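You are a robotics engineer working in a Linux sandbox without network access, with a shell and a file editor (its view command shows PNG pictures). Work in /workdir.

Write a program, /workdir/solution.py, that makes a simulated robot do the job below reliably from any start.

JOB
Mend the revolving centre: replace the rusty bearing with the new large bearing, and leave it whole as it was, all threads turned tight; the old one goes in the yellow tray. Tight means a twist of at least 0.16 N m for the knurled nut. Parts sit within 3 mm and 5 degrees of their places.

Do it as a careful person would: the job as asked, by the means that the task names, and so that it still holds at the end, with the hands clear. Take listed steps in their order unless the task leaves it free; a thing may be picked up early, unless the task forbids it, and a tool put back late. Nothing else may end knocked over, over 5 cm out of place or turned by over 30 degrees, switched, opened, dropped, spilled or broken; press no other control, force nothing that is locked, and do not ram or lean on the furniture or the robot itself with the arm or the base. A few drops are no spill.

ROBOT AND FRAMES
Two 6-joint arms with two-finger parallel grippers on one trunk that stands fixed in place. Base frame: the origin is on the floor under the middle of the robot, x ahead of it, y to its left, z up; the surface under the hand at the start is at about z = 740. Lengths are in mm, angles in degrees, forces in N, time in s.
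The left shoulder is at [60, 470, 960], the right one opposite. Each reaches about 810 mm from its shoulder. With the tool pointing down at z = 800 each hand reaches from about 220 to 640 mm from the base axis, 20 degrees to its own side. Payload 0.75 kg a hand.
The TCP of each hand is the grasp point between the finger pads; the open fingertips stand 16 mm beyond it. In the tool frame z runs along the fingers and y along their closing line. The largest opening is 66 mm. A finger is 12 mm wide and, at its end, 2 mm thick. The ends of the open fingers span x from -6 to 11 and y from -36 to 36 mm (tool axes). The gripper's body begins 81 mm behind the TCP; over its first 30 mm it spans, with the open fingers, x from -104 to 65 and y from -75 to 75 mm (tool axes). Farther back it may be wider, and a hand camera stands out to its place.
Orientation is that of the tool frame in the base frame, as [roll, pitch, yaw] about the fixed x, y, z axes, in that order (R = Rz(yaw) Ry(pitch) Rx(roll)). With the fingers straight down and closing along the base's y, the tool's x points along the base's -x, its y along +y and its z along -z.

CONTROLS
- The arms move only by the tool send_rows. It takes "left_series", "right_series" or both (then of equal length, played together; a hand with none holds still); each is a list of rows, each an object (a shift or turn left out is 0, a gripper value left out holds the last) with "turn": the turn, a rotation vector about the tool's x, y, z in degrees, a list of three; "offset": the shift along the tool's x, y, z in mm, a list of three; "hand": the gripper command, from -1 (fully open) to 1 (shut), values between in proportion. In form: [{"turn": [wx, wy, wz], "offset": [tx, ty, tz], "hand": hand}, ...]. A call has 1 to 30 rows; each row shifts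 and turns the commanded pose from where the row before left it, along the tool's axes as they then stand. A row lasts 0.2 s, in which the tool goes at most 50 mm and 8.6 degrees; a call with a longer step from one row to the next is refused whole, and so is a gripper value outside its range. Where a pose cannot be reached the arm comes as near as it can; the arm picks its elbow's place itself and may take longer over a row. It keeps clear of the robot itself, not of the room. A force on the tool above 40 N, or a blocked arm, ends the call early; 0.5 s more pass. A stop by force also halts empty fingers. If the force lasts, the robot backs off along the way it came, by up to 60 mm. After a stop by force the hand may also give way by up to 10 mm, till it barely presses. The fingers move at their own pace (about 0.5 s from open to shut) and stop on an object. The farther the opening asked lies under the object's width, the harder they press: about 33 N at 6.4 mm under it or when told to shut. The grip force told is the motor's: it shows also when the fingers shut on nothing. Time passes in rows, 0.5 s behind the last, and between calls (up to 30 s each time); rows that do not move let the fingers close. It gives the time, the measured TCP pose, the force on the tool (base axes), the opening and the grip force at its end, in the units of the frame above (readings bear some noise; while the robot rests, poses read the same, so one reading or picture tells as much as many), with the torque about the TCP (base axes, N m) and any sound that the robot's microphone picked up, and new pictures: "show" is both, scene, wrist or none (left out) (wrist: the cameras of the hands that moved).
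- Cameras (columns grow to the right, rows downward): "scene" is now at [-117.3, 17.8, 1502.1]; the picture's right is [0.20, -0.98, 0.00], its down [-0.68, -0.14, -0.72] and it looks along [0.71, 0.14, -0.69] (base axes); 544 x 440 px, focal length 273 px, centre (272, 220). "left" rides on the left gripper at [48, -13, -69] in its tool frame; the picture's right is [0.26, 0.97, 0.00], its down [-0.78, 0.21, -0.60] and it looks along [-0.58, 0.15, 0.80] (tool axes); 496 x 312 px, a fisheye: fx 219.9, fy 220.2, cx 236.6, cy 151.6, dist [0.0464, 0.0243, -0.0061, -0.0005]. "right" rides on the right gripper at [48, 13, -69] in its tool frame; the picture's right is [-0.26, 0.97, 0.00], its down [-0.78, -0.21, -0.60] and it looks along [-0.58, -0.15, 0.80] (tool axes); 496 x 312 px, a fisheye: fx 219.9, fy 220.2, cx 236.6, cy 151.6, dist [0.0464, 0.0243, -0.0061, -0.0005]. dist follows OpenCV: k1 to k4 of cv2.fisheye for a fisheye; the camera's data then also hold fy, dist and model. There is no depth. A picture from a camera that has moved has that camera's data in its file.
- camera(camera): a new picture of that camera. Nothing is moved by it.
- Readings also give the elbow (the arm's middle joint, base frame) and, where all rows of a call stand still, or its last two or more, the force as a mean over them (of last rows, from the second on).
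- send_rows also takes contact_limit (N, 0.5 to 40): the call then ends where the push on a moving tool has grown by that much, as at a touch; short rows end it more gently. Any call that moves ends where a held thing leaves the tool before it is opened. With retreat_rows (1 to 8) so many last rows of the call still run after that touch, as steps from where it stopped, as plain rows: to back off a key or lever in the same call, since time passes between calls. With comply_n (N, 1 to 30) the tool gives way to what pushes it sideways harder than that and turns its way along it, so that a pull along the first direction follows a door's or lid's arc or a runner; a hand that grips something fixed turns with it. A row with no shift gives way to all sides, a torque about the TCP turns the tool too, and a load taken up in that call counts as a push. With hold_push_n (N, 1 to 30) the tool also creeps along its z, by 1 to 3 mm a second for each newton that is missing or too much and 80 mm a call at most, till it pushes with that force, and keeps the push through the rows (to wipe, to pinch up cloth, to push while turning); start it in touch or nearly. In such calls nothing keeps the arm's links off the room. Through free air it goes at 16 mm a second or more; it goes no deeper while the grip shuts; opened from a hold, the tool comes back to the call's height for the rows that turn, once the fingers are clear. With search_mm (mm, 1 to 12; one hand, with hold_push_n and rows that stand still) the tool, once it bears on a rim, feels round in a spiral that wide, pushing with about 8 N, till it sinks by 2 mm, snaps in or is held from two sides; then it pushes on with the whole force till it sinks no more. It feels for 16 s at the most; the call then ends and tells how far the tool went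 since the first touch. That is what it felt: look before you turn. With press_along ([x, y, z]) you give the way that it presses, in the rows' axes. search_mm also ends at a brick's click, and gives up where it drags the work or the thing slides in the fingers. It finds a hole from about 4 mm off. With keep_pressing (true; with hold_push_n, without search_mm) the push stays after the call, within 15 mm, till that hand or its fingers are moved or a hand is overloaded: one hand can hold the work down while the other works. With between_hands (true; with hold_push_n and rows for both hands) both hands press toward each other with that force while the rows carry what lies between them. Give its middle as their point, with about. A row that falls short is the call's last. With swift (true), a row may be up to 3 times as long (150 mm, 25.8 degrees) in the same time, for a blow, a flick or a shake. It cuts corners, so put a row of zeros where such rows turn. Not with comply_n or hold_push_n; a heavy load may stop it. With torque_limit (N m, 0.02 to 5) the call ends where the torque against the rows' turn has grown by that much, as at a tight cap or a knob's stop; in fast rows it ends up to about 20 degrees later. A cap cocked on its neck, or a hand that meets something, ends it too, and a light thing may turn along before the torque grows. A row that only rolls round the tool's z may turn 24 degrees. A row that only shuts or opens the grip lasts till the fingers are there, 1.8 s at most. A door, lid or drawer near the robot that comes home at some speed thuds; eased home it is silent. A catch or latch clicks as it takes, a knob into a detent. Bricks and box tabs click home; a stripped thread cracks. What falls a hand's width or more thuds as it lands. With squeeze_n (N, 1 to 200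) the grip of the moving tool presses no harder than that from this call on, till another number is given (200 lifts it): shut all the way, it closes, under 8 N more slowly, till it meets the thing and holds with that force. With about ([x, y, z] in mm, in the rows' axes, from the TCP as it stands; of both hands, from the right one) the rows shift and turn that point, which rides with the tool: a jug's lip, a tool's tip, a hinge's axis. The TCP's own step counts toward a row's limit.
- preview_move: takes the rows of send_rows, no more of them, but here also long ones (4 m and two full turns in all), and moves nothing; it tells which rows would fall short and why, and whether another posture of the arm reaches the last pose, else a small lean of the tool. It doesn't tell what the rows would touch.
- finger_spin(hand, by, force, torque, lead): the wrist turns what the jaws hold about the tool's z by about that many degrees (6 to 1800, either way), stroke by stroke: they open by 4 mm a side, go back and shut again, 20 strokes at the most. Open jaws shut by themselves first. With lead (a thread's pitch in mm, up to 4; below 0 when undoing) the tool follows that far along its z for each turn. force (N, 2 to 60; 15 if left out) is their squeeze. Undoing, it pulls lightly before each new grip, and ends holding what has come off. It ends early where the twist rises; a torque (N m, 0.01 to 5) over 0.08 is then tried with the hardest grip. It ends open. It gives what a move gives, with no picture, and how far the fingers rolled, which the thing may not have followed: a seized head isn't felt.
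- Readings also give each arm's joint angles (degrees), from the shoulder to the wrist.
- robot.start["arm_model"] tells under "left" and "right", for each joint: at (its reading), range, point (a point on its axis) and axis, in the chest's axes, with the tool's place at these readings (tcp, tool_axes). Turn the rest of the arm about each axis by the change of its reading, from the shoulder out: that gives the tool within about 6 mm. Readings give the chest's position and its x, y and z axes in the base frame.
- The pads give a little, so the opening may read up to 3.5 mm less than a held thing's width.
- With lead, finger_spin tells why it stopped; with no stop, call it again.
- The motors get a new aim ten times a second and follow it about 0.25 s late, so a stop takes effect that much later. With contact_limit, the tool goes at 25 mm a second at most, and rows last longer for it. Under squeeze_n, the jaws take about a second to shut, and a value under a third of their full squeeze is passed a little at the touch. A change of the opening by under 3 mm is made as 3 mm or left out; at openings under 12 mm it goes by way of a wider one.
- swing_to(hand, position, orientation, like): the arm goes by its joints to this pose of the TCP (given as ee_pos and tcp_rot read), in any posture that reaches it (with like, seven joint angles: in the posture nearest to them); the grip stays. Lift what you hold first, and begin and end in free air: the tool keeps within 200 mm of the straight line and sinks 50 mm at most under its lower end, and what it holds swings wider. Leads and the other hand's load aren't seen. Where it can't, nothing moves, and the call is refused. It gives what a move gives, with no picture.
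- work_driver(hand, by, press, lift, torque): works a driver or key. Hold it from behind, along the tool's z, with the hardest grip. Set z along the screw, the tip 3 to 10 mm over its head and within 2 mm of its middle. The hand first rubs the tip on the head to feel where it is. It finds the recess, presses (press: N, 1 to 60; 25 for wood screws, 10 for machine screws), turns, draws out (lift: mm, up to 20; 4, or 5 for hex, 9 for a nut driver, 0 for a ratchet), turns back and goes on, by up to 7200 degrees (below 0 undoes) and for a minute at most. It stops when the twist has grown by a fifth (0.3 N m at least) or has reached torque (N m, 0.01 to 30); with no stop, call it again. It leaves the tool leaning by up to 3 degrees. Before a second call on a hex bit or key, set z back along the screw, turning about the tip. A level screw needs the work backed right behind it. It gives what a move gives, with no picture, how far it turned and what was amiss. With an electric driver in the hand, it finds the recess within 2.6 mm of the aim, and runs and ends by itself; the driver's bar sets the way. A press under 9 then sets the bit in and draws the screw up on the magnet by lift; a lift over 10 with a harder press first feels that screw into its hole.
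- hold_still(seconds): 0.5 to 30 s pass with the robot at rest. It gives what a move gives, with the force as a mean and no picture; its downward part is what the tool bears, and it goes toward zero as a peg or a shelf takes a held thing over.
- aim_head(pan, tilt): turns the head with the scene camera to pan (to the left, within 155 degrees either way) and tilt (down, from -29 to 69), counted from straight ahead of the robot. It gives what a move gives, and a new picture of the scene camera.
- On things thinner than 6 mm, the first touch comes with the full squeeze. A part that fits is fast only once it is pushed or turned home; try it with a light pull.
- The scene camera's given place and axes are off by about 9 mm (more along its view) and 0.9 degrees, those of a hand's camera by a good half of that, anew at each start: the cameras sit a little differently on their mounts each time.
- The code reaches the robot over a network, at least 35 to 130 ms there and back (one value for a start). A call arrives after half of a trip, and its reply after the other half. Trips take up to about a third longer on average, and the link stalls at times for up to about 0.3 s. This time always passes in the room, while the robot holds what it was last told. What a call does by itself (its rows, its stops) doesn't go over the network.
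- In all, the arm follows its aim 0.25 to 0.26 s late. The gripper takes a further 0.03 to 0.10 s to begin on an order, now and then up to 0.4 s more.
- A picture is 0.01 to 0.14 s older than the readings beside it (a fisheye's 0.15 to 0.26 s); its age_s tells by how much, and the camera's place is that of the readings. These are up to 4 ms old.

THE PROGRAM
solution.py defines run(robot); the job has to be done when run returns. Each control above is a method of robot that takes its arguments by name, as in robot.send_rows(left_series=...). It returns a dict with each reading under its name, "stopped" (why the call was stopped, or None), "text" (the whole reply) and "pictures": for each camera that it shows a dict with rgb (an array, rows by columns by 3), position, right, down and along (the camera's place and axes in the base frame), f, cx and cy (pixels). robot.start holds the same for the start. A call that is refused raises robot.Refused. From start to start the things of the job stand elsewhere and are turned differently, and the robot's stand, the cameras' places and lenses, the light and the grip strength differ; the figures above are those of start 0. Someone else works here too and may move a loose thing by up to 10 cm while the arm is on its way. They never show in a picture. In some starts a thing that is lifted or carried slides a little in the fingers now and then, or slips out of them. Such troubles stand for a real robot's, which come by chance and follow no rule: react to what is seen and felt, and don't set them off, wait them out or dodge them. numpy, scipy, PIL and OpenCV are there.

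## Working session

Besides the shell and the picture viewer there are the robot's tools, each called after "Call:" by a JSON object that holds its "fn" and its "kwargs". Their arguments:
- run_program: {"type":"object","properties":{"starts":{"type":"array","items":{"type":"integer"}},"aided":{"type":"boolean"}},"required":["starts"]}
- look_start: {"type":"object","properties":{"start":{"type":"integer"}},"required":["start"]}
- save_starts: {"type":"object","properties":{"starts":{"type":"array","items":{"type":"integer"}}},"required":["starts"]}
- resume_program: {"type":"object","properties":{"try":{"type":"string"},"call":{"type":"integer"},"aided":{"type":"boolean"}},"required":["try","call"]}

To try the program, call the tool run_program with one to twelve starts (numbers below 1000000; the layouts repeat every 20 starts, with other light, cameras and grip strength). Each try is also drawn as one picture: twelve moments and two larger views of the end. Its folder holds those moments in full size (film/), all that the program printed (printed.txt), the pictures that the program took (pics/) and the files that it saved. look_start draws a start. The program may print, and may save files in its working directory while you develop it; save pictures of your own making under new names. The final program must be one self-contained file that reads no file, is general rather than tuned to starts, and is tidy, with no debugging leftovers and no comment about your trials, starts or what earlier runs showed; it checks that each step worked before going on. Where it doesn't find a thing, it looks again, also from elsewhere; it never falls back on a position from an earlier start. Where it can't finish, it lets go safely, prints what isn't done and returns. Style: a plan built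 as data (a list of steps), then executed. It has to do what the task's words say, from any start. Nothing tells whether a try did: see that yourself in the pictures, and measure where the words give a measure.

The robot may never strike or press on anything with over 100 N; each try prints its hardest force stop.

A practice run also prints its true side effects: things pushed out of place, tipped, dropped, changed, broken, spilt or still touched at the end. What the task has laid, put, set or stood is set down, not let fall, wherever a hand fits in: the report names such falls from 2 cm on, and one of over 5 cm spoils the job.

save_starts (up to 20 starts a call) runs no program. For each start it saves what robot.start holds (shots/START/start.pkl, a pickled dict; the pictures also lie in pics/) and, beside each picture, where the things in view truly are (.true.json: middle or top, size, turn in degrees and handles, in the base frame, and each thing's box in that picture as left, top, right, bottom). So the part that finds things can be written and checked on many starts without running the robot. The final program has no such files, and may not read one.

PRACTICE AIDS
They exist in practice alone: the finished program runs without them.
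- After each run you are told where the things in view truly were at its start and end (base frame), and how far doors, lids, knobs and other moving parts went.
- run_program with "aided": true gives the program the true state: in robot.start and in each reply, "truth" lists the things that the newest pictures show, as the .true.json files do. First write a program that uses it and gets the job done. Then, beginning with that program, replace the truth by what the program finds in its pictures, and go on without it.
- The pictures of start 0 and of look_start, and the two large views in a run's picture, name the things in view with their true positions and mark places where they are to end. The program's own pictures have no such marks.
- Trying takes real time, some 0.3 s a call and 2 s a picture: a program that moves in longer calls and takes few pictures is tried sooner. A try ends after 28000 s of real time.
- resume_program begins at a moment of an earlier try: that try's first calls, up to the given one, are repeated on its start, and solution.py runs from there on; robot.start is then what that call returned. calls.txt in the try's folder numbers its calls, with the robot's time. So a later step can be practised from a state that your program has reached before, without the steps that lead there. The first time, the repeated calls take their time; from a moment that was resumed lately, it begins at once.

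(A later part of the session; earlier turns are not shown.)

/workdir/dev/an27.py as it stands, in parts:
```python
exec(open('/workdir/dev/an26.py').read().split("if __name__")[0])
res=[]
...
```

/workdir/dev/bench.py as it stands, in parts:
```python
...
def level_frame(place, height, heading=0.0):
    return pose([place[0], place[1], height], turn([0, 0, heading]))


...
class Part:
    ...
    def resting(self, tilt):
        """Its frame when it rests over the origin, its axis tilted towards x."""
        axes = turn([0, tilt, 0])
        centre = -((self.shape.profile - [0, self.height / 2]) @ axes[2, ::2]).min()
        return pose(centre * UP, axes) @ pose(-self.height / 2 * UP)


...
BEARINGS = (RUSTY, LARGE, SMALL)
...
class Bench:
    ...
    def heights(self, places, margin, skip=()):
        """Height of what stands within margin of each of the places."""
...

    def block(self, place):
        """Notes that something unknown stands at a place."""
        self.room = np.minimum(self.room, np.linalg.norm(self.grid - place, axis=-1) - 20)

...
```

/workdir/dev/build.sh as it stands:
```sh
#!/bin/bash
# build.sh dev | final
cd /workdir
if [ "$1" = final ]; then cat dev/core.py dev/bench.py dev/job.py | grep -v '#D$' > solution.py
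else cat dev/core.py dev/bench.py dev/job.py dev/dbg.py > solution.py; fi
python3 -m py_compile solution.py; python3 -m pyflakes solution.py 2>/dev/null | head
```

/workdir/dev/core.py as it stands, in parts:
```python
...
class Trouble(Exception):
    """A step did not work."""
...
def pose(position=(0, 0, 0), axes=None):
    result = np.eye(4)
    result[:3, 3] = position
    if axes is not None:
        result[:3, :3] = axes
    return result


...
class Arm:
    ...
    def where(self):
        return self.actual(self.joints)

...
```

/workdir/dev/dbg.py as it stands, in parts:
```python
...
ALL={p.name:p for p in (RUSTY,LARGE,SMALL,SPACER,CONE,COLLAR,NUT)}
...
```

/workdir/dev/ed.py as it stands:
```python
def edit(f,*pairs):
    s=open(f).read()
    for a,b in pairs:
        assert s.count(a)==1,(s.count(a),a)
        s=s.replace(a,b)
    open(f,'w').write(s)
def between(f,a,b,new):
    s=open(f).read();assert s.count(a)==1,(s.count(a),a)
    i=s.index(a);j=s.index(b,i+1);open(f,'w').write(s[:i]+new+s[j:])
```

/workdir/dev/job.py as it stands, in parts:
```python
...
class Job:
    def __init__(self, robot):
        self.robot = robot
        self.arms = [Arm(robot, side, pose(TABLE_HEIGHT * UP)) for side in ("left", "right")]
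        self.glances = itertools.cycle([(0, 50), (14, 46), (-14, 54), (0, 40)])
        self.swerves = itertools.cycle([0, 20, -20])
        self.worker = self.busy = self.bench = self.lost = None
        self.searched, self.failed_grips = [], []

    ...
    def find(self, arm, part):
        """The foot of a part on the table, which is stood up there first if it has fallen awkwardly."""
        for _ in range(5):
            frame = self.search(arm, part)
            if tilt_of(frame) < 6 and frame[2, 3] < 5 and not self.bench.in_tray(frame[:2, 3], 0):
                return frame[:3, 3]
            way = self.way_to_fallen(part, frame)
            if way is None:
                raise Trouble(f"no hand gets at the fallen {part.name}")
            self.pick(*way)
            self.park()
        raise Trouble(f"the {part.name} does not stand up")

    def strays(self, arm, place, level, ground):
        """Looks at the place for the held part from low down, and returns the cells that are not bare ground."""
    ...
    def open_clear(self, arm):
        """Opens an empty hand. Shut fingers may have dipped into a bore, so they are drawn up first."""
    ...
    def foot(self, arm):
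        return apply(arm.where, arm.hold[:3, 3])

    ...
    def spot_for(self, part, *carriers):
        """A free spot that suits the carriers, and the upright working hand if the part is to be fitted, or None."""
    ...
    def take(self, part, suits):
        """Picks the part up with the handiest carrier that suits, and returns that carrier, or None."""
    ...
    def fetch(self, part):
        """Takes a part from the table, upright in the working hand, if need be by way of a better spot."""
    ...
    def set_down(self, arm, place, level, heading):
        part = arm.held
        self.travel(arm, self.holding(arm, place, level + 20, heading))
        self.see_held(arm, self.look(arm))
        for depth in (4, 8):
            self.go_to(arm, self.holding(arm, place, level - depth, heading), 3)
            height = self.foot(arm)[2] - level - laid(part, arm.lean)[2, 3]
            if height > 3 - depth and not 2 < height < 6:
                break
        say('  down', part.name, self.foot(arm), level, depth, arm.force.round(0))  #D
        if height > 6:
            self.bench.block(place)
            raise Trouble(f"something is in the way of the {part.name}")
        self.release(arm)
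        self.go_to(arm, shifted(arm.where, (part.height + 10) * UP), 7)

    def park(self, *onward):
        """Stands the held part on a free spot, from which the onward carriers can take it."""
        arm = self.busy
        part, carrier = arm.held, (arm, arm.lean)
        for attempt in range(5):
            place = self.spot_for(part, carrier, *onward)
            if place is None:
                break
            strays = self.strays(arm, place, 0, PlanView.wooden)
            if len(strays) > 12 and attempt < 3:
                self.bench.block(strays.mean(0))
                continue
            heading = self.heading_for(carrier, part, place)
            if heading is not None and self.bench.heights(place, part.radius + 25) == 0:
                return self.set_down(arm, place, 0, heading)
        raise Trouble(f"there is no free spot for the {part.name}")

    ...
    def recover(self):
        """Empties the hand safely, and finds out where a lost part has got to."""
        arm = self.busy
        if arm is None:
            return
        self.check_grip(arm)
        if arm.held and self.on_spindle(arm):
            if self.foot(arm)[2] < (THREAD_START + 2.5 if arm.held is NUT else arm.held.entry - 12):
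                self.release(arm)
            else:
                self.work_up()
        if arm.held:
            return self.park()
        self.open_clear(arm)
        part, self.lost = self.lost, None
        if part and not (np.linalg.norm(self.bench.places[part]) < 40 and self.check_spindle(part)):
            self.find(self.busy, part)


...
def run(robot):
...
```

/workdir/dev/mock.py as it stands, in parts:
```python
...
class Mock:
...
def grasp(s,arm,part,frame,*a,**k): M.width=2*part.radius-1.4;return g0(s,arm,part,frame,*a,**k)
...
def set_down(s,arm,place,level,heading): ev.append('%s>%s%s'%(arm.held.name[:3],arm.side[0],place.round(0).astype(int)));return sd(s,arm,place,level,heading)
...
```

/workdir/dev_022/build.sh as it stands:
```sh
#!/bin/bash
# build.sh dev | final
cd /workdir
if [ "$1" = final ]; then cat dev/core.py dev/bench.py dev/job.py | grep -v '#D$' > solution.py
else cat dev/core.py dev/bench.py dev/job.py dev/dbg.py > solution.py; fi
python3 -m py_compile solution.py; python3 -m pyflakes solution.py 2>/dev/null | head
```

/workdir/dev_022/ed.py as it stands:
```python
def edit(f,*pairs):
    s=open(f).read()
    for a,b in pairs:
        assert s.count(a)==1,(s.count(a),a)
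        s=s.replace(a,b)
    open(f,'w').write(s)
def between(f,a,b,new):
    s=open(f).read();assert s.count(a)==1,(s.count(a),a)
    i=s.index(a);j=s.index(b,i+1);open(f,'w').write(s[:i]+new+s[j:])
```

View /workdir/runs/044_start419/film.png

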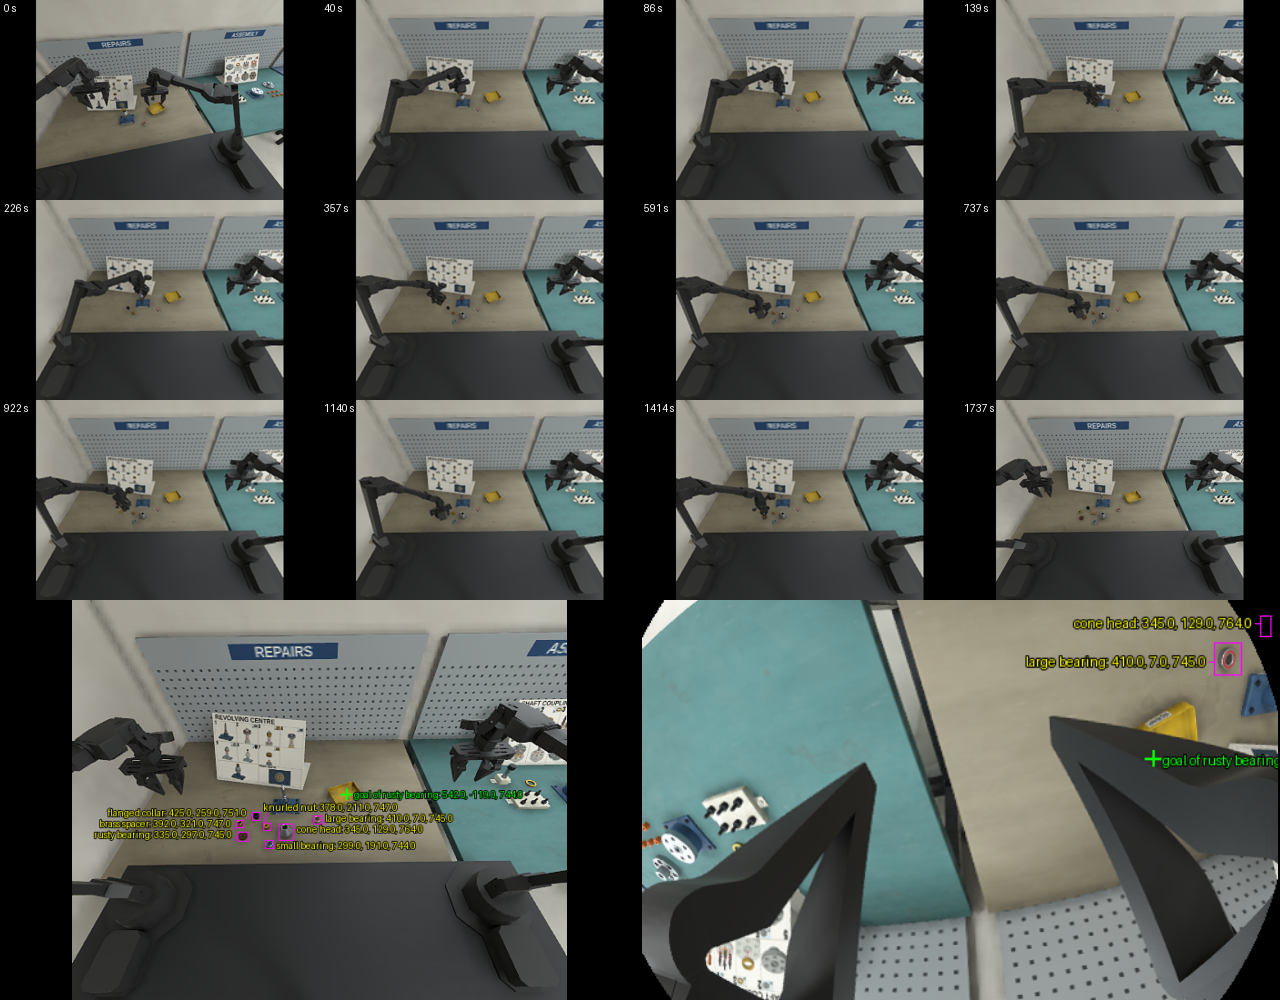

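```bash
cd /workdir; cat dev/mock.py
```

```text
import sys,os,pickle,glob,time
os.makedirs('/tmp/mock',exist_ok=True);os.chdir('/tmp/mock')
exec(open('/workdir/solution.py').read())
class Mock:
    class Refused(Exception): pass
    def __init__(s,k,move=None):
        if k<30: s.start,a,s.scene=pickle.load(open(sorted(glob.glob('/workdir/runs/*_start%d/scene.pkl'%k))[-1],'rb'))
        else:
            d=pickle.load(open(sorted(glob.glob('/workdir/runs/01[5-7]_start%d/log.pkl'%k))[-1],'rb'));s.start=d['start'];s.scene=[r for n,name,kk,r in d['log'] if name=='camera'][0]
        s.start=dict(s.start,clock=0)
        s.A={side:Arm(s,side,pose()) for side in ('left','right')};s.op={'left':66,'right':66};s.width=0;s.t=0;s.emin=99
        s.cmd={side:a.nominal(a.joints) for side,a in s.A.items()}
    def reply(s):
        r=dict(stopped=None,clock=s.t,text='')
        for side,a in s.A.items():
            F=a.nominal(a.joints);r[side+'_joint angles']=np.insert(a.joints,2,0);r[side+'_ee_pos']=F[:3,3];r[side+'_tcp_rot']=Rotation.from_matrix(F[:3,:3]).as_euler('xyz',degrees=True)
            r[side+'_opening']=s.op[side];r[side+'_ft_force']=[0,0,0];r[side+'_moment']=[0,0,0]
        return r
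    def send_rows(s,left_series=None,right_series=None,swift=False,**k):
        side='left' if left_series else 'right';a=s.A[side];rows=left_series or right_series;assert len(rows)<=30
        q=a.joints+a.sag
        for row in rows:
            o,t=row.get('offset',[0,0,0]),row.get('turn',[0,0,0]);m=3 if swift else 1
            assert np.linalg.norm(o)<=50*m and (np.linalg.norm(t)<=8.6*m or (np.linalg.norm(t)<=24.001 and not any(o) and not any(t[:2])))
            q0=q;s.cmd[side]=s.cmd[side]@nudge(np.r_[o,t]);q=a.solve_nominal(s.cmd[side],q);s.t+=.2
            assert q is not None and (q>a.limits[:,0]).all() and (q<a.limits[:,1]+1).all(),(q,q0,row)
            s.emin=min(s.emin,q[2]);s.j5=min(getattr(s,'j5',999),q[4])
            if 'hand' in row: s.op[side]=max(33.3*(1-row['hand']),s.width if row['hand']==1 else 0)
        a.joints=q-a.sag;s.t+=.6;return s.reply()
    def swing_to(s,hand,position,orientation,like):
        a=s.A[hand];s.cmd[hand]=pose(position,Rotation.from_euler('xyz',orientation,degrees=True).as_matrix());a.joints=np.array(like)[JOINTS]-a.sag;return s.reply()
    def aim_head(s,**k): return s.reply()
    def camera(s,camera): return dict(pictures=s.scene['pictures'] if camera=='scene' else s.start['pictures'])
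g0=Job.grasp
def grasp(s,arm,part,frame,*a,**k): M.width=2*part.radius-1.4;return g0(s,arm,part,frame,*a,**k)
Job.grasp=grasp;Job.see_stand=lambda *a,**k:True;Job.see_held=lambda *a,**k:True;Arm.learn=lambda *a:True;shot=lambda *a:None
Job.see_on_spindle=lambda s,arm,pic,part:part.seat
Job.scan=lambda s,arm,*a,**k:{p:np.r_[x,0] for p,x in s.bench.places.items()};Job.see_anyhow=lambda s,arm,pic,part,place,foot:FALL.pop(part,pose(foot));Job.see_again=lambda s,arm,part,frame:frame;FALL={};Job.tighten=lambda s:True
Job.nut_lifts=lambda s:True;THREAD_START=126;tn=Job.turn_nut;Job.turn_nut=lambda s,*a,**k:tn(s,*a,**k) or True
def ft(s,arm): s.travel(arm,s.view(arm,s.bench.tray[:3,3],330,0,10))
def lit(s,arm,heading): part=arm.held;s.set_down(arm,s.bench.tray[:2,3],TRAY_FLOOR,heading);ft(s,arm);del s.bench.places[part]
Job.strays=lambda s,arm,place,level,g:s.travel(arm,s.view(arm,np.r_[place,level],120+2.5*arm.held.radius,ahead=6)) or [];Job.find_tray=ft;Job.lay_in_tray=lit
sd=Job.set_down
def set_down(s,arm,place,level,heading): ev.append('%s>%s%s'%(arm.held.name[:3],arm.side[0],place.round(0).astype(int)));return sd(s,arm,place,level,heading)
Job.set_down=set_down;pk=Job.pick
def pick(s,carrier,part,foot):
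    pk(s,carrier,part,foot)
    if carrier!=s.upright: ev.append('PICK %s %s lean%d j45 %s'%(part.name[:3],carrier[0].side[0],carrier[1],carrier[0].joints[3:5].round()))
Job.pick=pick;b0=Bench.__init__
def binit(s,p):
    b0(s,p);T={x['name']:x for x in M.start['truth']+M.scene['truth']};s.places[LARGE]=np.array(T['large bearing']['centre'][:2])-T['knurled nut']['centre'][:2]
Bench.__init__=binit

r0=Job.release
def rel(s,arm):
    f=arm.where@arm.hold;p=arm.held
    if tilt_of(f)>30: FALL[p]=shifted(f,(p.resting(tilt_of(f))[2,3]-f[2,3])*UP)
    r0(s,arm)
Job.release=rel
if sys.argv[1:2]==['fall']:
  rng=np.random.default_rng(1)
  for k in map(int,sys.argv[2:]):
    ev=[];M=Mock(k);job=Job(M);job.survey();job.remove(NUT);job.remove(COLLAR)
    for i in range(8):
        ev=[];t=time.time();part=(COLLAR,NUT)[i%4==3];tilt=(180,90,90,90)[i%4]
        while True:
            place=rng.uniform(-1,1,2)*[110,140]+[-70,60]
            if job.bench.heights(place,14,[part])==0 and job.bench.room[np.linalg.norm(job.bench.grid-place,axis=-1)<60].max()>30: break
        job.bench.places[part]=place;FALL[part]=level_frame(place,0,rng.uniform(0,360))@part.resting(tilt)
        try: job.find(job.worker,part)
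        except Trouble as e: ev.append('FAIL '+str(e));FALL.clear();job.busy.held=None
        print(k,part.name[:3],tilt,place.round(),'cpu%.0f'%(time.time()-t),*ev,flush=True)
  sys.exit()
if sys.argv[1:2]==['moved']:
  rng=np.random.default_rng(2)
  for k in map(int,sys.argv[2:]):
    ev=[];M=Mock(k);job=Job(M);job.survey()
    for p in (NUT,COLLAR,CONE,SMALL,SPACER): job.remove(p)
    job.discard(RUSTY);home=dict(job.bench.places);bad=0
    for i in range(24):
        ev=[];t=time.time();part=list(home)[i%6];job.bench.places=dict(home)
        while True:
            place=home[part]+turn([0,0,rng.uniform(0,360)])[:2,0]*rng.uniform(50,100)
            if job.bench.heights(place,part.radius+12,[part])==0: break
        job.bench.places[part]=place
        try: job.fetch(part);job.line_up()
        except Trouble as e: print(k,part.name[:3],(place+job.bench.frame[:2,3]).round(),place.round(),'cpu%.0f'%(time.time()-t),*ev,'FAIL',e,flush=True);bad+=1
        job.busy.held=None;job.busy.open_to(50)
    print(k,'bad',bad,flush=True)
  sys.exit()
if sys.argv[1:2]==['synth']:
  import io,contextlib
  for seed in range(int(sys.argv[2]),int(sys.argv[3])):
    rng=np.random.default_rng(seed);info=[]
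    def binit(s,p):
        b0(s,p)
        while True:
            c=np.array([rng.choice([430,480,530]),rng.choice(range(-110,241,50))],float)
            if min(np.linalg.norm(c-[60,470]),np.linalg.norm(c-[60,-470]))<592: break
        s.frame=pose([*c,740]);s.trunk=168-c[0];s.plate=level_frame(AXIS,0,rng.uniform(-6,6))
        s.leaflet=level_frame([rng.uniform(135,185),rng.uniform(-100,130)],0,rng.uniform(-15,15))
        s.grid=[420,0]-c+np.dstack(np.meshgrid(*[4.*np.arange(-120,121)]*2,indexing='ij'));s.places={}
        edge=c[1]-rng.uniform(430,560);g=s.grid+c
        while True:
            s.tray=level_frame([rng.uniform(-155,125),rng.uniform(-340,-60)],0,rng.uniform(0,180));t=s.tray[:2,3]+c
            pts=apply(s.tray,[[x,y,0] for x in(-65,0,65) for y in(-50,0,50)])[:,:2]
            if (s.heights(pts,12,['tray'])==0).all() and t[0]>320 and min(np.linalg.norm(t-[60,470]),np.linalg.norm(t-[60,-470]))<680: break
        while True:
            l=turn([0,0,rng.uniform(0,360)])[:2,0]*rng.uniform(65,155)
            if s.heights(l,23)==0 and l[0]<92 and min(np.linalg.norm(l+c-[60,470]),np.linalg.norm(l+c-[60,-470]))<680: break
        s.places[LARGE]=l
        bare=(g[...,0]>215)&(g[...,1]>edge)&(s.heights(s.grid,3)==0)&~((s.grid[...,0]>0)&(s.grid[...,0]<110)&(np.abs(s.grid[...,1])<40))
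        s.room=4*cv2.distanceTransform(np.pad(bare.astype(np.uint8),1),cv2.DIST_L2,5)[1:-1,1:-1]
        info[:]=[c,(l+c).round(),t.round()]
    Bench.__init__=binit
    M=Mock(20+seed%20);ev=[];t=time.time();out=io.StringIO()
    try:
        with contextlib.redirect_stdout(out): run(M)
    except AssertionError as e: print('ASSERT',str(e)[:150])
    o=out.getvalue().strip().split('\n')
    print(seed,*info,'t%.0f cpu%.0f'%(M.t,time.time()-t),'OK' if o==[''] else 'FAIL '+o[0]+'|'+o[-1][:60]+' '+' '.join(ev),flush=True)
  sys.exit()
for k in map(int,sys.argv[1:]):
    M=Mock(k);ev=[];t=time.time();run(M);print(k,'t%.0f cpu%.0f elbow%.0f j5 %.0f'%(M.t,time.time()-t,M.emin,M.j5),*ev,flush=True)
```

```bash
cd /workdir; cat > /tmp/e.py <<'E'
import sys; sys.path.insert(0,'/workdir/dev')
from ed import *
edit('/workdir/dev/mock.py',("if sys.argv[1:2]==['synth']:","""if sys.argv[1:2]==['slip']:
  import io,contextlib
  only=ALL[os.environ['ONLY']] if 'ONLY' in os.environ else None
  def somewhere(s,part,near,sd):
    while True:
        place=near+rng.normal(size=2)*sd
        if (s.bench.heights(place,part.radius+1,[part])==0 and np.linalg.norm(place)>45 and s.bench.room[np.linalg.norm(s.bench.grid-place,axis=-1)<60].max(initial=0)>30): return place
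  tr=Job.travel;fd=Job.find
  def travel(s,arm,goal):
    part=arm.held
    if part and rng.random()<((0.4 if part is only and len(slips)<1 else 0) if only else 0.07):
        near=s.foot(arm)[:2]+rng.random()*(goal[:2,3]-arm.where[:2,3]);place=somewhere(s,part,near,45)
        tilt=0 if rng.random()<(0.9 if part in BEARINGS else 0.4) else rng.choice(list(part.lying)+[180]*(not part.reversible))
        if tilt: FALL[part]=level_frame(place,0,rng.uniform(0,360))@part.resting(tilt)
        s.bench.places[part]=place;s.lost,arm.held=part,None;slips.append(part);ev.append('SLIP %s %s t%d'%(part.name[:3],place.round(),tilt));raise Trouble('slip')
    tr(s,arm,goal)
  def find(s,arm,part):
    if not only and part not in FALL and rng.random()<0.04:
        s.bench.places[part]=somewhere(s,part,s.bench.places[part],45);ev.append('MOVED %s %s'%(part.name[:3],s.bench.places[part].round()))
    return fd(s,arm,part)
  Job.travel=travel;Job.find=find
  Job.see_anyhow=lambda s,arm,pic,part,place,foot:FALL.get(part,pose(foot))
  def grasp2(s,arm,part,*a,**k): FALL.pop(part,None);return grasp(s,arm,part,*a,**k)
  Job.grasp=grasp2
  for seed in eval(sys.argv[2]):
    rng=np.random.default_rng(seed);FALL.clear();slips=[]
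    M=Mock(20+seed%20);ev=[];t=time.time();out=io.StringIO()
    try:
        with contextlib.redirect_stdout(out): run(M)
    except AssertionError as e: print('ASSERT',str(e)[:150])
    o=[l for l in out.getvalue().strip().split('\\n') if l and 'slip' not in l]
    print(seed,'slips',len(slips),'t%.0f cpu%.0f'%(M.t,time.time()-t),'OK' if not o else ('FAIL ' if 'not done' in o[-1] else 'meh ')+'|'.join(dict.fromkeys(l[:60] for l in o))+' '+' '.join(e.split(' j45')[0] for e in ev[:30]),flush=True)
  sys.exit()
if sys.argv[1:2]==['synth']:"""))
E
python3 /tmp/e.py; bash dev/build.sh dev; export OMP_NUM_THREADS=1 OPENBLAS_NUM_THREADS=1; (ONLY='rusty bearing' timeout 550 python3 dev/mock.py slip 'range(0,20)' > /tmp/o1 2>&1 & timeout 550 python3 dev/mock.py slip 'range(100,120)' > /tmp/o2 2>&1; wait); cut -c1-600 /tmp/o1 /tmp/o2
```

```text
0 slips 1 t842 cpu9 OK
1 slips 0 t696 cpu10 OK
2 slips 1 t768 cpu9 OK
3 slips 1 t713 cpu9 OK
4 slips 0 t640 cpu12 OK
5 slips 1 t812 cpu10 OK
6 slips 1 t791 cpu9 OK
7 slips 1 t763 cpu9 OK
8 slips 1 t740 cpu14 OK
9 slips 1 t829 cpu13 OK
10 slips 1 t1349 cpu152 FAIL discard: no hand gets at the rusty bearing|not done: put the rusty bearing in the tray; fit the new lar knu>l[-98  90] fla>l[-130   26] con>l[-34 138] sma>l[ 46 154] bra>l[-130  -38] rus>l[-114 -118] SLIP rus [-111. -173.] t90 PICK rus l lean90 rus>l[-66 218] PICK rus l lean50 rus>l[-162  122] PICK rus l lean6 rus>l[-162  122] PICK rus l lean6 rus>l[-162  122] PICK rus l lean6 rus>l[-162  122] PICK rus l lean6 rus>l[-162  122] PICK rus l lean6 rus>l[-162  122] PICK rus l lean6 rus>l[-162  122] PICK rus l lean6 rus>l[-162  122] PICK rus l lean6 rus>l[-162  122] PICK
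11 slips 1 t840 cpu9 OK
12 slips 1 t734 cpu8 OK
13 slips 1 t701 cpu10 OK
14 slips 1 t798 cpu9 OK
15 slips 0 t641 cpu10 OK
16 slips 1 t854 cpu12 OK
17 slips 1 t787 cpu8 OK
18 slips 1 t736 cpu12 OK
19 slips 0 t729 cpu11 OK
100 slips 1 t884 cpu10 OK
101 slips 2 t749 cpu11 OK
102 slips 0 t738 cpu9 OK
103 slips 0 t694 cpu9 OK
104 slips 1 t655 cpu13 OK
105 slips 0 t823 cpu10 OK
106 slips 3 t786 cpu10 OK
107 slips 0 t773 cpu8 OK
108 slips 0 t708 cpu10 OK
109 slips 0 t832 cpu15 OK
110 slips 2 t801 cpu12 OK
111 slips 0 t847 cpu9 OK
112 slips 2 t836 cpu9 OK
113 slips 1 t747 cpu16 OK
114 slips 3 t958 cpu16 OK
115 slips 1 t628 cpu12 OK
116 slips 3 t863 cpu12 OK
117 slips 1 t850 cpu10 OK
118 slips 1 t785 cpu11 OK
119 slips 2 t817 cpu14 OK
```

```bash
cd /workdir; cat > /tmp/e.py <<'E'
import sys; sys.path.insert(0,'/workdir/dev')
from ed import *
between('/workdir/dev/job.py','    def fetch(self','    def set_down(','''    def fetch(self, part):
        """Takes a part from the table, upright in the working hand, if need be by way of a better spot."""
        upright = self.upright
        for _ in range(3):
            carrier = self.take(part, lambda way: way == upright or self.spot_for(part, way, upright) is not None)
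            if carrier == upright:
                return
            if carrier:
                self.park(upright)
        raise Trouble(f"no hand gets at the {part.name}")

''')
E
python3 /tmp/e.py; sed -i 's/else 0.07):/else 0.15):/' dev/mock.py; bash dev/build.sh dev; export OMP_NUM_THREADS=1 OPENBLAS_NUM_THREADS=1; (ONLY='rusty bearing' python3 dev/mock.py slip '[10]+list(range(20,140))' > /tmp/o1 2>&1 & python3 dev/mock.py slip 'range(200,320)' > /tmp/o2 2>&1; wait); grep -c OK /tmp/o1 /tmp/o2; grep -hv 'OK$' /tmp/o1 /tmp/o2 | cut -c1-700
```

```text
Still running in the background as job /tmp/bash_jobs.1000/7b8f1d4d78df (pid 16712).
```

```bash
cd /workdir; cat /tmp/bash_jobs.1000/7b8f1d4d78df/stdout /tmp/bash_jobs.1000/7b8f1d4d78df/stderr
```

```text
/tmp/o1:121
/tmp/o2:108
200 slips 6 t1027 cpu25 FAIL mount: no hand gets at the flanged collar|not done: put back the flanged collar; screw the knurled nut knu>l[-112   64] SLIP fla [ 44. -81.] t0 con>l[-64 128] SLIP con [-17. 117.] t90 PICK con l lean50 con>l[-64 128] sma>l[-160  112] bra>l[-128    0] SLIP bra [-95.  30.] t90 PICK bra l lean90 bra>l[-128    0] PICK bra l lean50 bra>l[-128    0] rus>l[-208 -112] PICK rus r lean0 rus>r[ -78 -252] PICK lar r lean30 lar>r[-192  -32] SLIP sma [-96.  19.] t90 PICK sma l lean90 sma>l[-160  112] PICK sma l lean50 sma>l[-160  112] SLIP sma [-115.   30.] t0 SLIP sma [-113.  124.] t0 MOVED con [-18. 176.]
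202 slips 2 t878 cpu28 meh mount: no hand gets at the small bearing knu>l[-114   76] fla>l[-66 124] con>l[-162  140] sma>l[ -2 140] bra>l[-82 188] rus>l[-138  -63] PICK lar l lean30 lar>l[-18 220] SLIP sma [61.  4.] t0 MOVED sma [74.  2.] PICK sma l lean15 SLIP sma [76. 62.] t90 PICK sma l lean50 sma>l[ -2 140]
203 slips 5 t498 cpu14 FAIL recover: no hand gets at the fallen brass spacer|mount: no hand gets at the fallen brass spacer|not done: put back the brass spacer; put back the small bear knu>l[-106   70] SLIP fla [-51. 124.] t180 PICK fla l lean140 fla>l[-58 118] PICK fla l lean50 SLIP fla [ 13. 188.] t0 con>l[-58 134] sma>l[-138    6] bra>l[-170   86] rus>l[-151 -155] PICK lar l lean3 SLIP lar [74.  5.] t0 SLIP bra [-53.  73.] t90 PICK bra l lean80 SLIP bra [-97.  42.] t90
219 slips 3 t495 cpu72 FAIL mount: no hand gets at the brass spacer|not done: put back the brass spacer; put back the small bear knu>l[-106   78] fla>l[-58 126] con>l[-138   -2] SLIP sma [63. 24.] t0 MOVED sma [20. 79.] SLIP bra [-21.  73.] t0 rus>l[-154 -114] PICK rus r lean0 rus>r[  62 -255] SLIP lar [ -10. -113.] t0
224 slips 3 t672 cpu17 FAIL recover: no hand gets at the fallen knurled nut|fasten: no hand gets at the fallen knurled nut|not done: screw the knurled nut tight knu>l[-100   80] fla>l[-52 128] SLIP fla [-52. 127.] t73 PICK fla l lean30 fla>l[-52 128] con>l[-148    0] SLIP sma [75. 17.] t0 bra>l[ 12 128] rus>l[ -53 -187] SLIP knu [ 55. -19.] t90
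239 slips 9 t873 cpu35 FAIL recover: no hand gets at the fallen knurled nut|fasten: no hand gets at the fallen knurled nut|not done: screw the knurled nut tight SLIP knu [62. 23.] t90 fla>l[-106   78] SLIP fla [-155.  119.] t0 con>l[-122   46] SLIP con [-159.   55.] t119 PICK con l lean90 con>l[-122   46] PICK con l lean50 con>l[-122   46] SLIP sma [-24. 195.] t0 bra>l[-74 110] rus>l[-154 -114] SLIP rus [-201. -189.] t0 PICK rus r lean0 rus>r[  62 -255] SLIP lar [-64. -39.] t0 MOVED lar [-68. -95.] SLIP sma [-98. 184.] t0 MOVED sma [-114.  244.] PICK sma l lean6 sma>l[-74 126] SLIP con [-116.  160.] t119 PICK con l lean90 con>l[-122   46] SLIP con [-75.  25.] t0
245 slips 7 t1122 cpu12 meh remove: a pose is out of reach knu>l[-100   90] SLIP fla [-91.   2.] t0 SLIP con [84. 92.] t119 PICK con l lean110 SLIP con [ 85. 139.] t90 PICK con l lean90 SLIP con [ 87. 136.] t119 PICK con l lean90 con>l[-36 138] PICK con l lean50 SLIP con [-107.  183.] t180 PICK con l lean140 con>l[-36 138] PICK con l lean50 con>l[-36 138] SLIP con [-33. 221.] t90 PICK con l lean90 con>l[-36 138] PICK con l lean50 con>l[-36 138] sma>l[-164   58] bra>l[-116  154] rus>l[-148  -70] PICK rus r lean0 rus>r[-148 -194] PICK lar l lean24 lar>l[-196  122] SLIP fla [-142.  -27.] t73 PICK fla r lean40 fla>r[-132   26]
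249 slips 4 t540 cpu18 FAIL recover: no hand gets at the fallen brass spacer|mount: no hand gets at the fallen brass spacer|not done: put back the brass spacer; put back the small bear knu>r[-106  -96] fla>r[ -42 -128] SLIP fla [ -48. -138.] t0 con>r[-154 -160] sma>r[  22 -128] bra>r[ -10 -192] rus>r[  54 -208] PICK rus r lean3 rus>r[ -88 -315] SLIP rus [ -39. -234.] t0 PICK rus r lean3 SLIP rus [  34. -305.] t0 PICK rus r lean3 rus>r[ -88 -315] SLIP bra [-56. -52.] t90
266 slips 2 t737 cpu10 FAIL recover: no hand gets at the fallen flanged collar|mount: no hand gets at the fallen flanged collar|not done: put back the flanged collar; screw the knurled nut knu>l[-102   80] fla>l[-54 128] con>l[-150  144] sma>l[-166   48] bra>l[ 10 128] rus>l[-166  -64] SLIP rus [-171.  -27.] t0 PICK rus r lean3 rus>r[  15 -182] SLIP fla [ 81. -18.] t90
274 slips 3 t481 cpu7 FAIL recover: no hand gets at the fallen brass spacer|mount: no hand gets at the fallen brass spacer|not done: put back the brass spacer; put back the small bear knu>l[-94  94] fla>l[-158   62] con>l[-30 142] SLIP sma [-61. 206.] t0 SLIP bra [-82.  11.] t90 PICK bra l lean70 SLIP bra [-81.  67.] t90 rus>l[-158  -66] PICK rus r lean0 rus>r[ -65 -268]
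303 slips 3 t500 cpu16 FAIL recover: no hand gets at the fallen brass spacer|mount: no hand gets at the fallen brass spacer|not done: put back the brass spacer; put back the small bear knu>l[-106   70] fla>l[-58 118] con>l[-138  -10] SLIP con [-81. -59.] t180 PICK con l lean140 con>l[-138  -10] PICK con l lean50 con>l[-138  -10] SLIP sma [-52. 177.] t0 SLIP bra [-129.   51.] t90 rus>l[-151 -155] PICK lar l lean3 lar>l[-202   54]
315 slips 1 t539 cpu80 FAIL mount: no hand gets at the small bearing|not done: put back the small bearing; put back the cone head knu>l[-128   32] fla>l[-64 112] con>l[ 16 128] SLIP sma [ 1. 77.] t0 bra>l[-16 208] rus>l[ -44 -194]
```

```bash
cd /workdir; cat > /tmp/e.py <<'E'
import sys; sys.path.insert(0,'/workdir/dev')
from ed import *
edit('/workdir/dev/job.py',
('self.worker = self.busy = self.bench = self.lost = None','self.worker = self.busy = self.bench = self.lost = self.hemmed_in = None'),
('''            if way is None:
                raise Trouble(f"no hand gets at the fallen''','''            if way is None:
                self.hemmed_in = part
                raise Trouble(f"no hand gets at the fallen'''),
('''                self.park(upright)
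        raise Trouble(f"no hand gets at the {part.name}")
''','''                self.park(upright)
        self.hemmed_in = part
        raise Trouble(f"no hand gets at the {part.name}")

    def make_room(self, part):
        """Moves away the nearest loose neighbour of a part that no hand gets at."""
        places = self.bench.places
        self.bench.block(places[part], 70)
        gaps = {other: np.linalg.norm(place - places[part]) for other, place in places.items() if other is not part}
        for other in sorted(gaps, key=gaps.get):
            if gaps[other] < 110 and self.take(other, lambda way: self.spot_for(other, way) is not None):
                return self.park()
'''),
('''"""Empties the hand safely, and finds out where a lost part has got to."""''','''"""Empties the hand safely, makes room round a part that is hemmed in, and finds a lost one."""'''),
('''        self.open_clear(arm)
        part, self.lost''','''        self.open_clear(arm)
        part, self.hemmed_in = self.hemmed_in, None
        if part in self.bench.places:
            self.make_room(part)
        part, self.lost'''),
('self.bench.block(place)\n','self.bench.block(place, 20)\n'),
('self.bench.block(strays.mean(0))','self.bench.block(strays.mean(0), 20)'),
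)
edit('/workdir/dev/bench.py',('''    def block(self, place):
        """Notes that something unknown stands at a place."""
        self.room = np.minimum(self.room, np.linalg.norm(self.grid - place, axis=-1) - 20)''','''    def block(self, place, radius):
        """Notes that nothing is to be set down round a place."""
        self.room = np.minimum(self.room, np.linalg.norm(self.grid - place, axis=-1) - radius)'''))
E
python3 /tmp/e.py; bash dev/build.sh dev; export OMP_NUM_THREADS=1 OPENBLAS_NUM_THREADS=1; (timeout 560 python3 dev/mock.py slip '[200,203,219,224,239,202]' > /tmp/o1 2>&1 & timeout 560 python3 dev/mock.py slip '[249,266,274,303,315]' > /tmp/o2 2>&1; wait); cut -c1-900 /tmp/o1 /tmp/o2
```

```text
200 slips 6 t1027 cpu26 FAIL mount: no hand gets at the flanged collar|not done: put back the flanged collar; screw the knurled nut knu>l[-112   64] SLIP fla [ 44. -81.] t0 con>l[-64 128] SLIP con [-17. 117.] t90 PICK con l lean50 con>l[-64 128] sma>l[-160  112] bra>l[-128    0] SLIP bra [-95.  30.] t90 PICK bra l lean90 bra>l[-128    0] PICK bra l lean50 bra>l[-128    0] rus>l[-208 -112] PICK rus r lean0 rus>r[ -78 -252] PICK lar r lean30 lar>r[-192  -32] SLIP sma [-96.  19.] t90 PICK sma l lean90 sma>l[-160  112] PICK sma l lean50 sma>l[-160  112] SLIP sma [-115.   30.] t0 SLIP sma [-113.  124.] t0 MOVED con [-18. 176.]
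203 slips 6 t918 cpu35 meh recover: no hand gets at the fallen brass spacer knu>l[-106   70] SLIP fla [-51. 124.] t180 PICK fla l lean140 fla>l[-58 118] PICK fla l lean50 SLIP fla [ 13. 188.] t0 con>l[-58 134] sma>l[-138    6] bra>l[-170   86] rus>l[-151 -155] PICK lar l lean3 SLIP lar [74.  5.] t0 SLIP bra [-53.  73.] t90 PICK bra l lean80 SLIP bra [-97.  42.] t90 knu>l[-218   38] SLIP knu [-234.   62.] t0 PICK bra l lean90 bra>l[ 54 118] PICK bra l lean50 bra>l[ 54 118] PICK knu l lean3 knu>l[-58 150] MOVED knu [-168.   92.]
219 slips 5 t1040 cpu92 meh mount: no hand gets at the brass spacer knu>l[-106   78] fla>l[-58 126] con>l[-138   -2] SLIP sma [63. 24.] t0 MOVED sma [20. 79.] SLIP bra [-21.  73.] t0 rus>l[-154 -114] PICK rus r lean0 rus>r[  62 -255] SLIP lar [ -10. -113.] t0 SLIP fla [-82. 120.] t180 PICK fla l lean140 fla>l[-122  142] PICK fla l lean50 fla>l[-122  142] knu>l[-154   78] MOVED bra [-53.  -7.] con>l[-186   -2] MOVED bra [-96. -39.] SLIP con [-145.   14.] t90 PICK con l lean50 con>l[-186   -2]
224 slips 3 t672 cpu16 FAIL recover: no hand gets at the fallen knurled nut|fasten: no hand gets at the fallen knurled nut|not done: screw the knurled nut tight knu>l[-100   80] fla>l[-52 128] SLIP fla [-52. 127.] t73 PICK fla l lean30 fla>l[-52 128] con>l[-148    0] SLIP sma [75. 17.] t0 bra>l[ 12 128] rus>l[ -53 -187] SLIP knu [ 55. -19.] t90
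239 slips 9 t873 cpu35 FAIL recover: no hand gets at the fallen knurled nut|fasten: no hand gets at the fallen knurled nut|not done: screw the knurled nut tight SLIP knu [62. 23.] t90 fla>l[-106   78] SLIP fla [-155.  119.] t0 con>l[-122   46] SLIP con [-159.   55.] t119 PICK con l lean90 con>l[-122   46] PICK con l lean50 con>l[-122   46] SLIP sma [-24. 195.] t0 bra>l[-74 110] rus>l[-154 -114] SLIP rus [-201. -189.] t0 PICK rus r lean0 rus>r[  62 -255] SLIP lar [-64. -39.] t0 MOVED lar [-68. -95.] SLIP sma [-98. 184.] t0 MOVED sma [-114.  244.] PICK sma l lean6 sma>l[-74 126] SLIP con [-116.  160.] t119 PICK con l lean90 con>l[-122   46] SLIP con [-75.  25.] t0
202 slips 1 t813 cpu29 meh mount: no hand gets at the small bearing knu>l[-114   76] fla>l[-66 124] con>l[-162  140] sma>l[ -2 140] bra>l[-82 188] rus>l[-138  -63] PICK lar l lean30 lar>l[-18 220] SLIP sma [61.  4.] t0 MOVED sma [66. 63.]
249 slips 4 t623 cpu20 FAIL recover: no hand gets at the fallen brass spacer|mount: no hand gets at the fallen brass spacer|not done: put back the brass spacer; put back the small bear knu>r[-106  -96] fla>r[ -42 -128] SLIP fla [ -48. -138.] t0 con>r[-154 -160] sma>r[  22 -128] bra>r[ -10 -192] rus>r[  54 -208] PICK rus r lean3 rus>r[ -88 -315] SLIP rus [ -39. -234.] t0 PICK rus r lean3 SLIP rus [  34. -305.] t0 PICK rus r lean3 rus>r[ -88 -315] SLIP bra [-56. -52.] t90 knu>r[ -10 -192] fla>r[  54 -192] sma>r[  86 -128]
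266 slips 2 t737 cpu10 FAIL recover: no hand gets at the fallen flanged collar|mount: no hand gets at the fallen flanged collar|not done: put back the flanged collar; screw the knurled nut knu>l[-102   80] fla>l[-54 128] con>l[-150  144] sma>l[-166   48] bra>l[ 10 128] rus>l[-166  -64] SLIP rus [-171.  -27.] t0 PICK rus r lean3 rus>r[  15 -182] SLIP fla [ 81. -18.] t90
274 slips 3 t881 cpu10 meh recover: no hand gets at the fallen brass spacer knu>l[-94  94] fla>l[-158   62] con>l[-30 142] SLIP sma [-61. 206.] t0 SLIP bra [-82.  11.] t90 PICK bra l lean70 SLIP bra [-81.  67.] t90 knu>l[-126  174] rus>l[-158  -66] PICK rus r lean0 rus>r[ -65 -268] PICK bra l lean50 bra>l[-190  126]
303 slips 7 t940 cpu33 meh recover: no hand gets at the fallen brass spacer knu>l[-106   70] fla>l[-58 118] con>l[-138  -10] SLIP con [-81. -59.] t180 PICK con l lean140 con>l[-138  -10] PICK con l lean50 con>l[-138  -10] SLIP sma [-52. 177.] t0 SLIP bra [-129.   51.] t90 knu>l[  6 134] rus>l[-151 -155] PICK lar l lean3 lar>l[ 86 118] SLIP lar [120. 122.] t0 SLIP lar [97. 36.] t0 SLIP lar [93. 71.] t0 PICK bra l lean90 bra>l[ 70 118] PICK bra l lean50 bra>l[ 70 118] SLIP sma [-69.  -9.] t0
315 slips 6 t927 cpu43 meh mount: no hand gets at the small bearing knu>l[-128   32] fla>l[-64 112] con>l[ 16 128] SLIP sma [ 1. 77.] t0 bra>l[-16 208] rus>l[ -44 -194] con>l[-32 208] SLIP fla [-81. -15.] t180 PICK fla l lean140 fla>l[-32 192] PICK fla l lean50 fla>l[-160  -32] SLIP knu [-29. -89.] t90 PICK knu l lean90 knu>l[-128   32] PICK knu l lean50 SLIP knu [-124.   29.] t90 PICK knu l lean90 SLIP knu [-130.  133.] t90 PICK knu l lean50 SLIP knu [-160.  -27.] t0
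```

```bash
cd /workdir; python3 dev/mock.py 20 29 36 | cut -c1-60; bash dev/build.sh final; grep -nE 'say\(|FITS|shot\(|truth|open\(|pickle|#D|checkpoint|scores' solution.py; awk 'length>120' solution.py; ls dev/plan.txt dev/faults.txt; cp solution.py dev/final_045.py; diff dev/final_043.py solution.py
```

```text
20 t852 cpu10 elbow24 j5 32 knu>l[-112   64] fla>l[-64 112] 
29 t832 cpu16 elbow24 j5 31 knu>r[-106  -96] fla>r[ -42 -128
36 t778 cpu9 elbow24 j5 25 knu>l[-130  110] fla>l[-66 126] c
1059,1061c1059,1061
<     def block(self, place):
<         """Notes that something unknown stands at a place."""
<         self.room = np.minimum(self.room, np.linalg.norm(self.grid - place, axis=-1) - 20)
---
>     def block(self, place, radius):
>         """Notes that nothing is to be set down round a place."""
>         self.room = np.minimum(self.room, np.linalg.norm(self.grid - place, axis=-1) - radius)
1131c1131
<         self.worker = self.busy = self.bench = self.lost = None
---
>         self.worker = self.busy = self.bench = self.lost = self.hemmed_in = None
1374a1375
>                 self.hemmed_in = part
1618a1620
>         upright = self.upright
1620,1621c1622,1623
<             carrier = self.take(part, lambda way: way == self.upright or self.spot_for(part, way) is not None)
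<             if carrier == self.upright:
---
>             carrier = self.take(part, lambda way: way == upright or self.spot_for(part, way, upright) is not None)
>             if carrier == upright:
1624c1626,1627
<                 self.park()
---
>                 self.park(upright)
>         self.hemmed_in = part
1626a1630,1638
>     def make_room(self, part):
>         """Moves away the nearest loose neighbour of a part that no hand gets at."""
>         places = self.bench.places
>         self.bench.block(places[part], 70)
>         gaps = {other: np.linalg.norm(place - places[part]) for other, place in places.items() if other is not part}
>         for other in sorted(gaps, key=gaps.get):
>             if gaps[other] < 110 and self.take(other, lambda way: self.spot_for(other, way) is not None):
>                 return self.park()
> 
1637c1649
<             self.bench.block(place)
---
>             self.bench.block(place, 20)
1652c1664
<                 self.bench.block(strays.mean(0))
---
>                 self.bench.block(strays.mean(0), 20)
1931c1943
<         """Empties the hand safely, and finds out where a lost part has got to."""
---
>         """Empties the hand safely, makes room round a part that is hemmed in, and finds a lost one."""
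1943a1956,1958
>         part, self.hemmed_in = self.hemmed_in, None
>         if part in self.bench.places:
>             self.make_room(part)ls: cannot access 'dev/plan.txt': No such file or directory
ls: cannot access 'dev/faults.txt': No such file or directory
```

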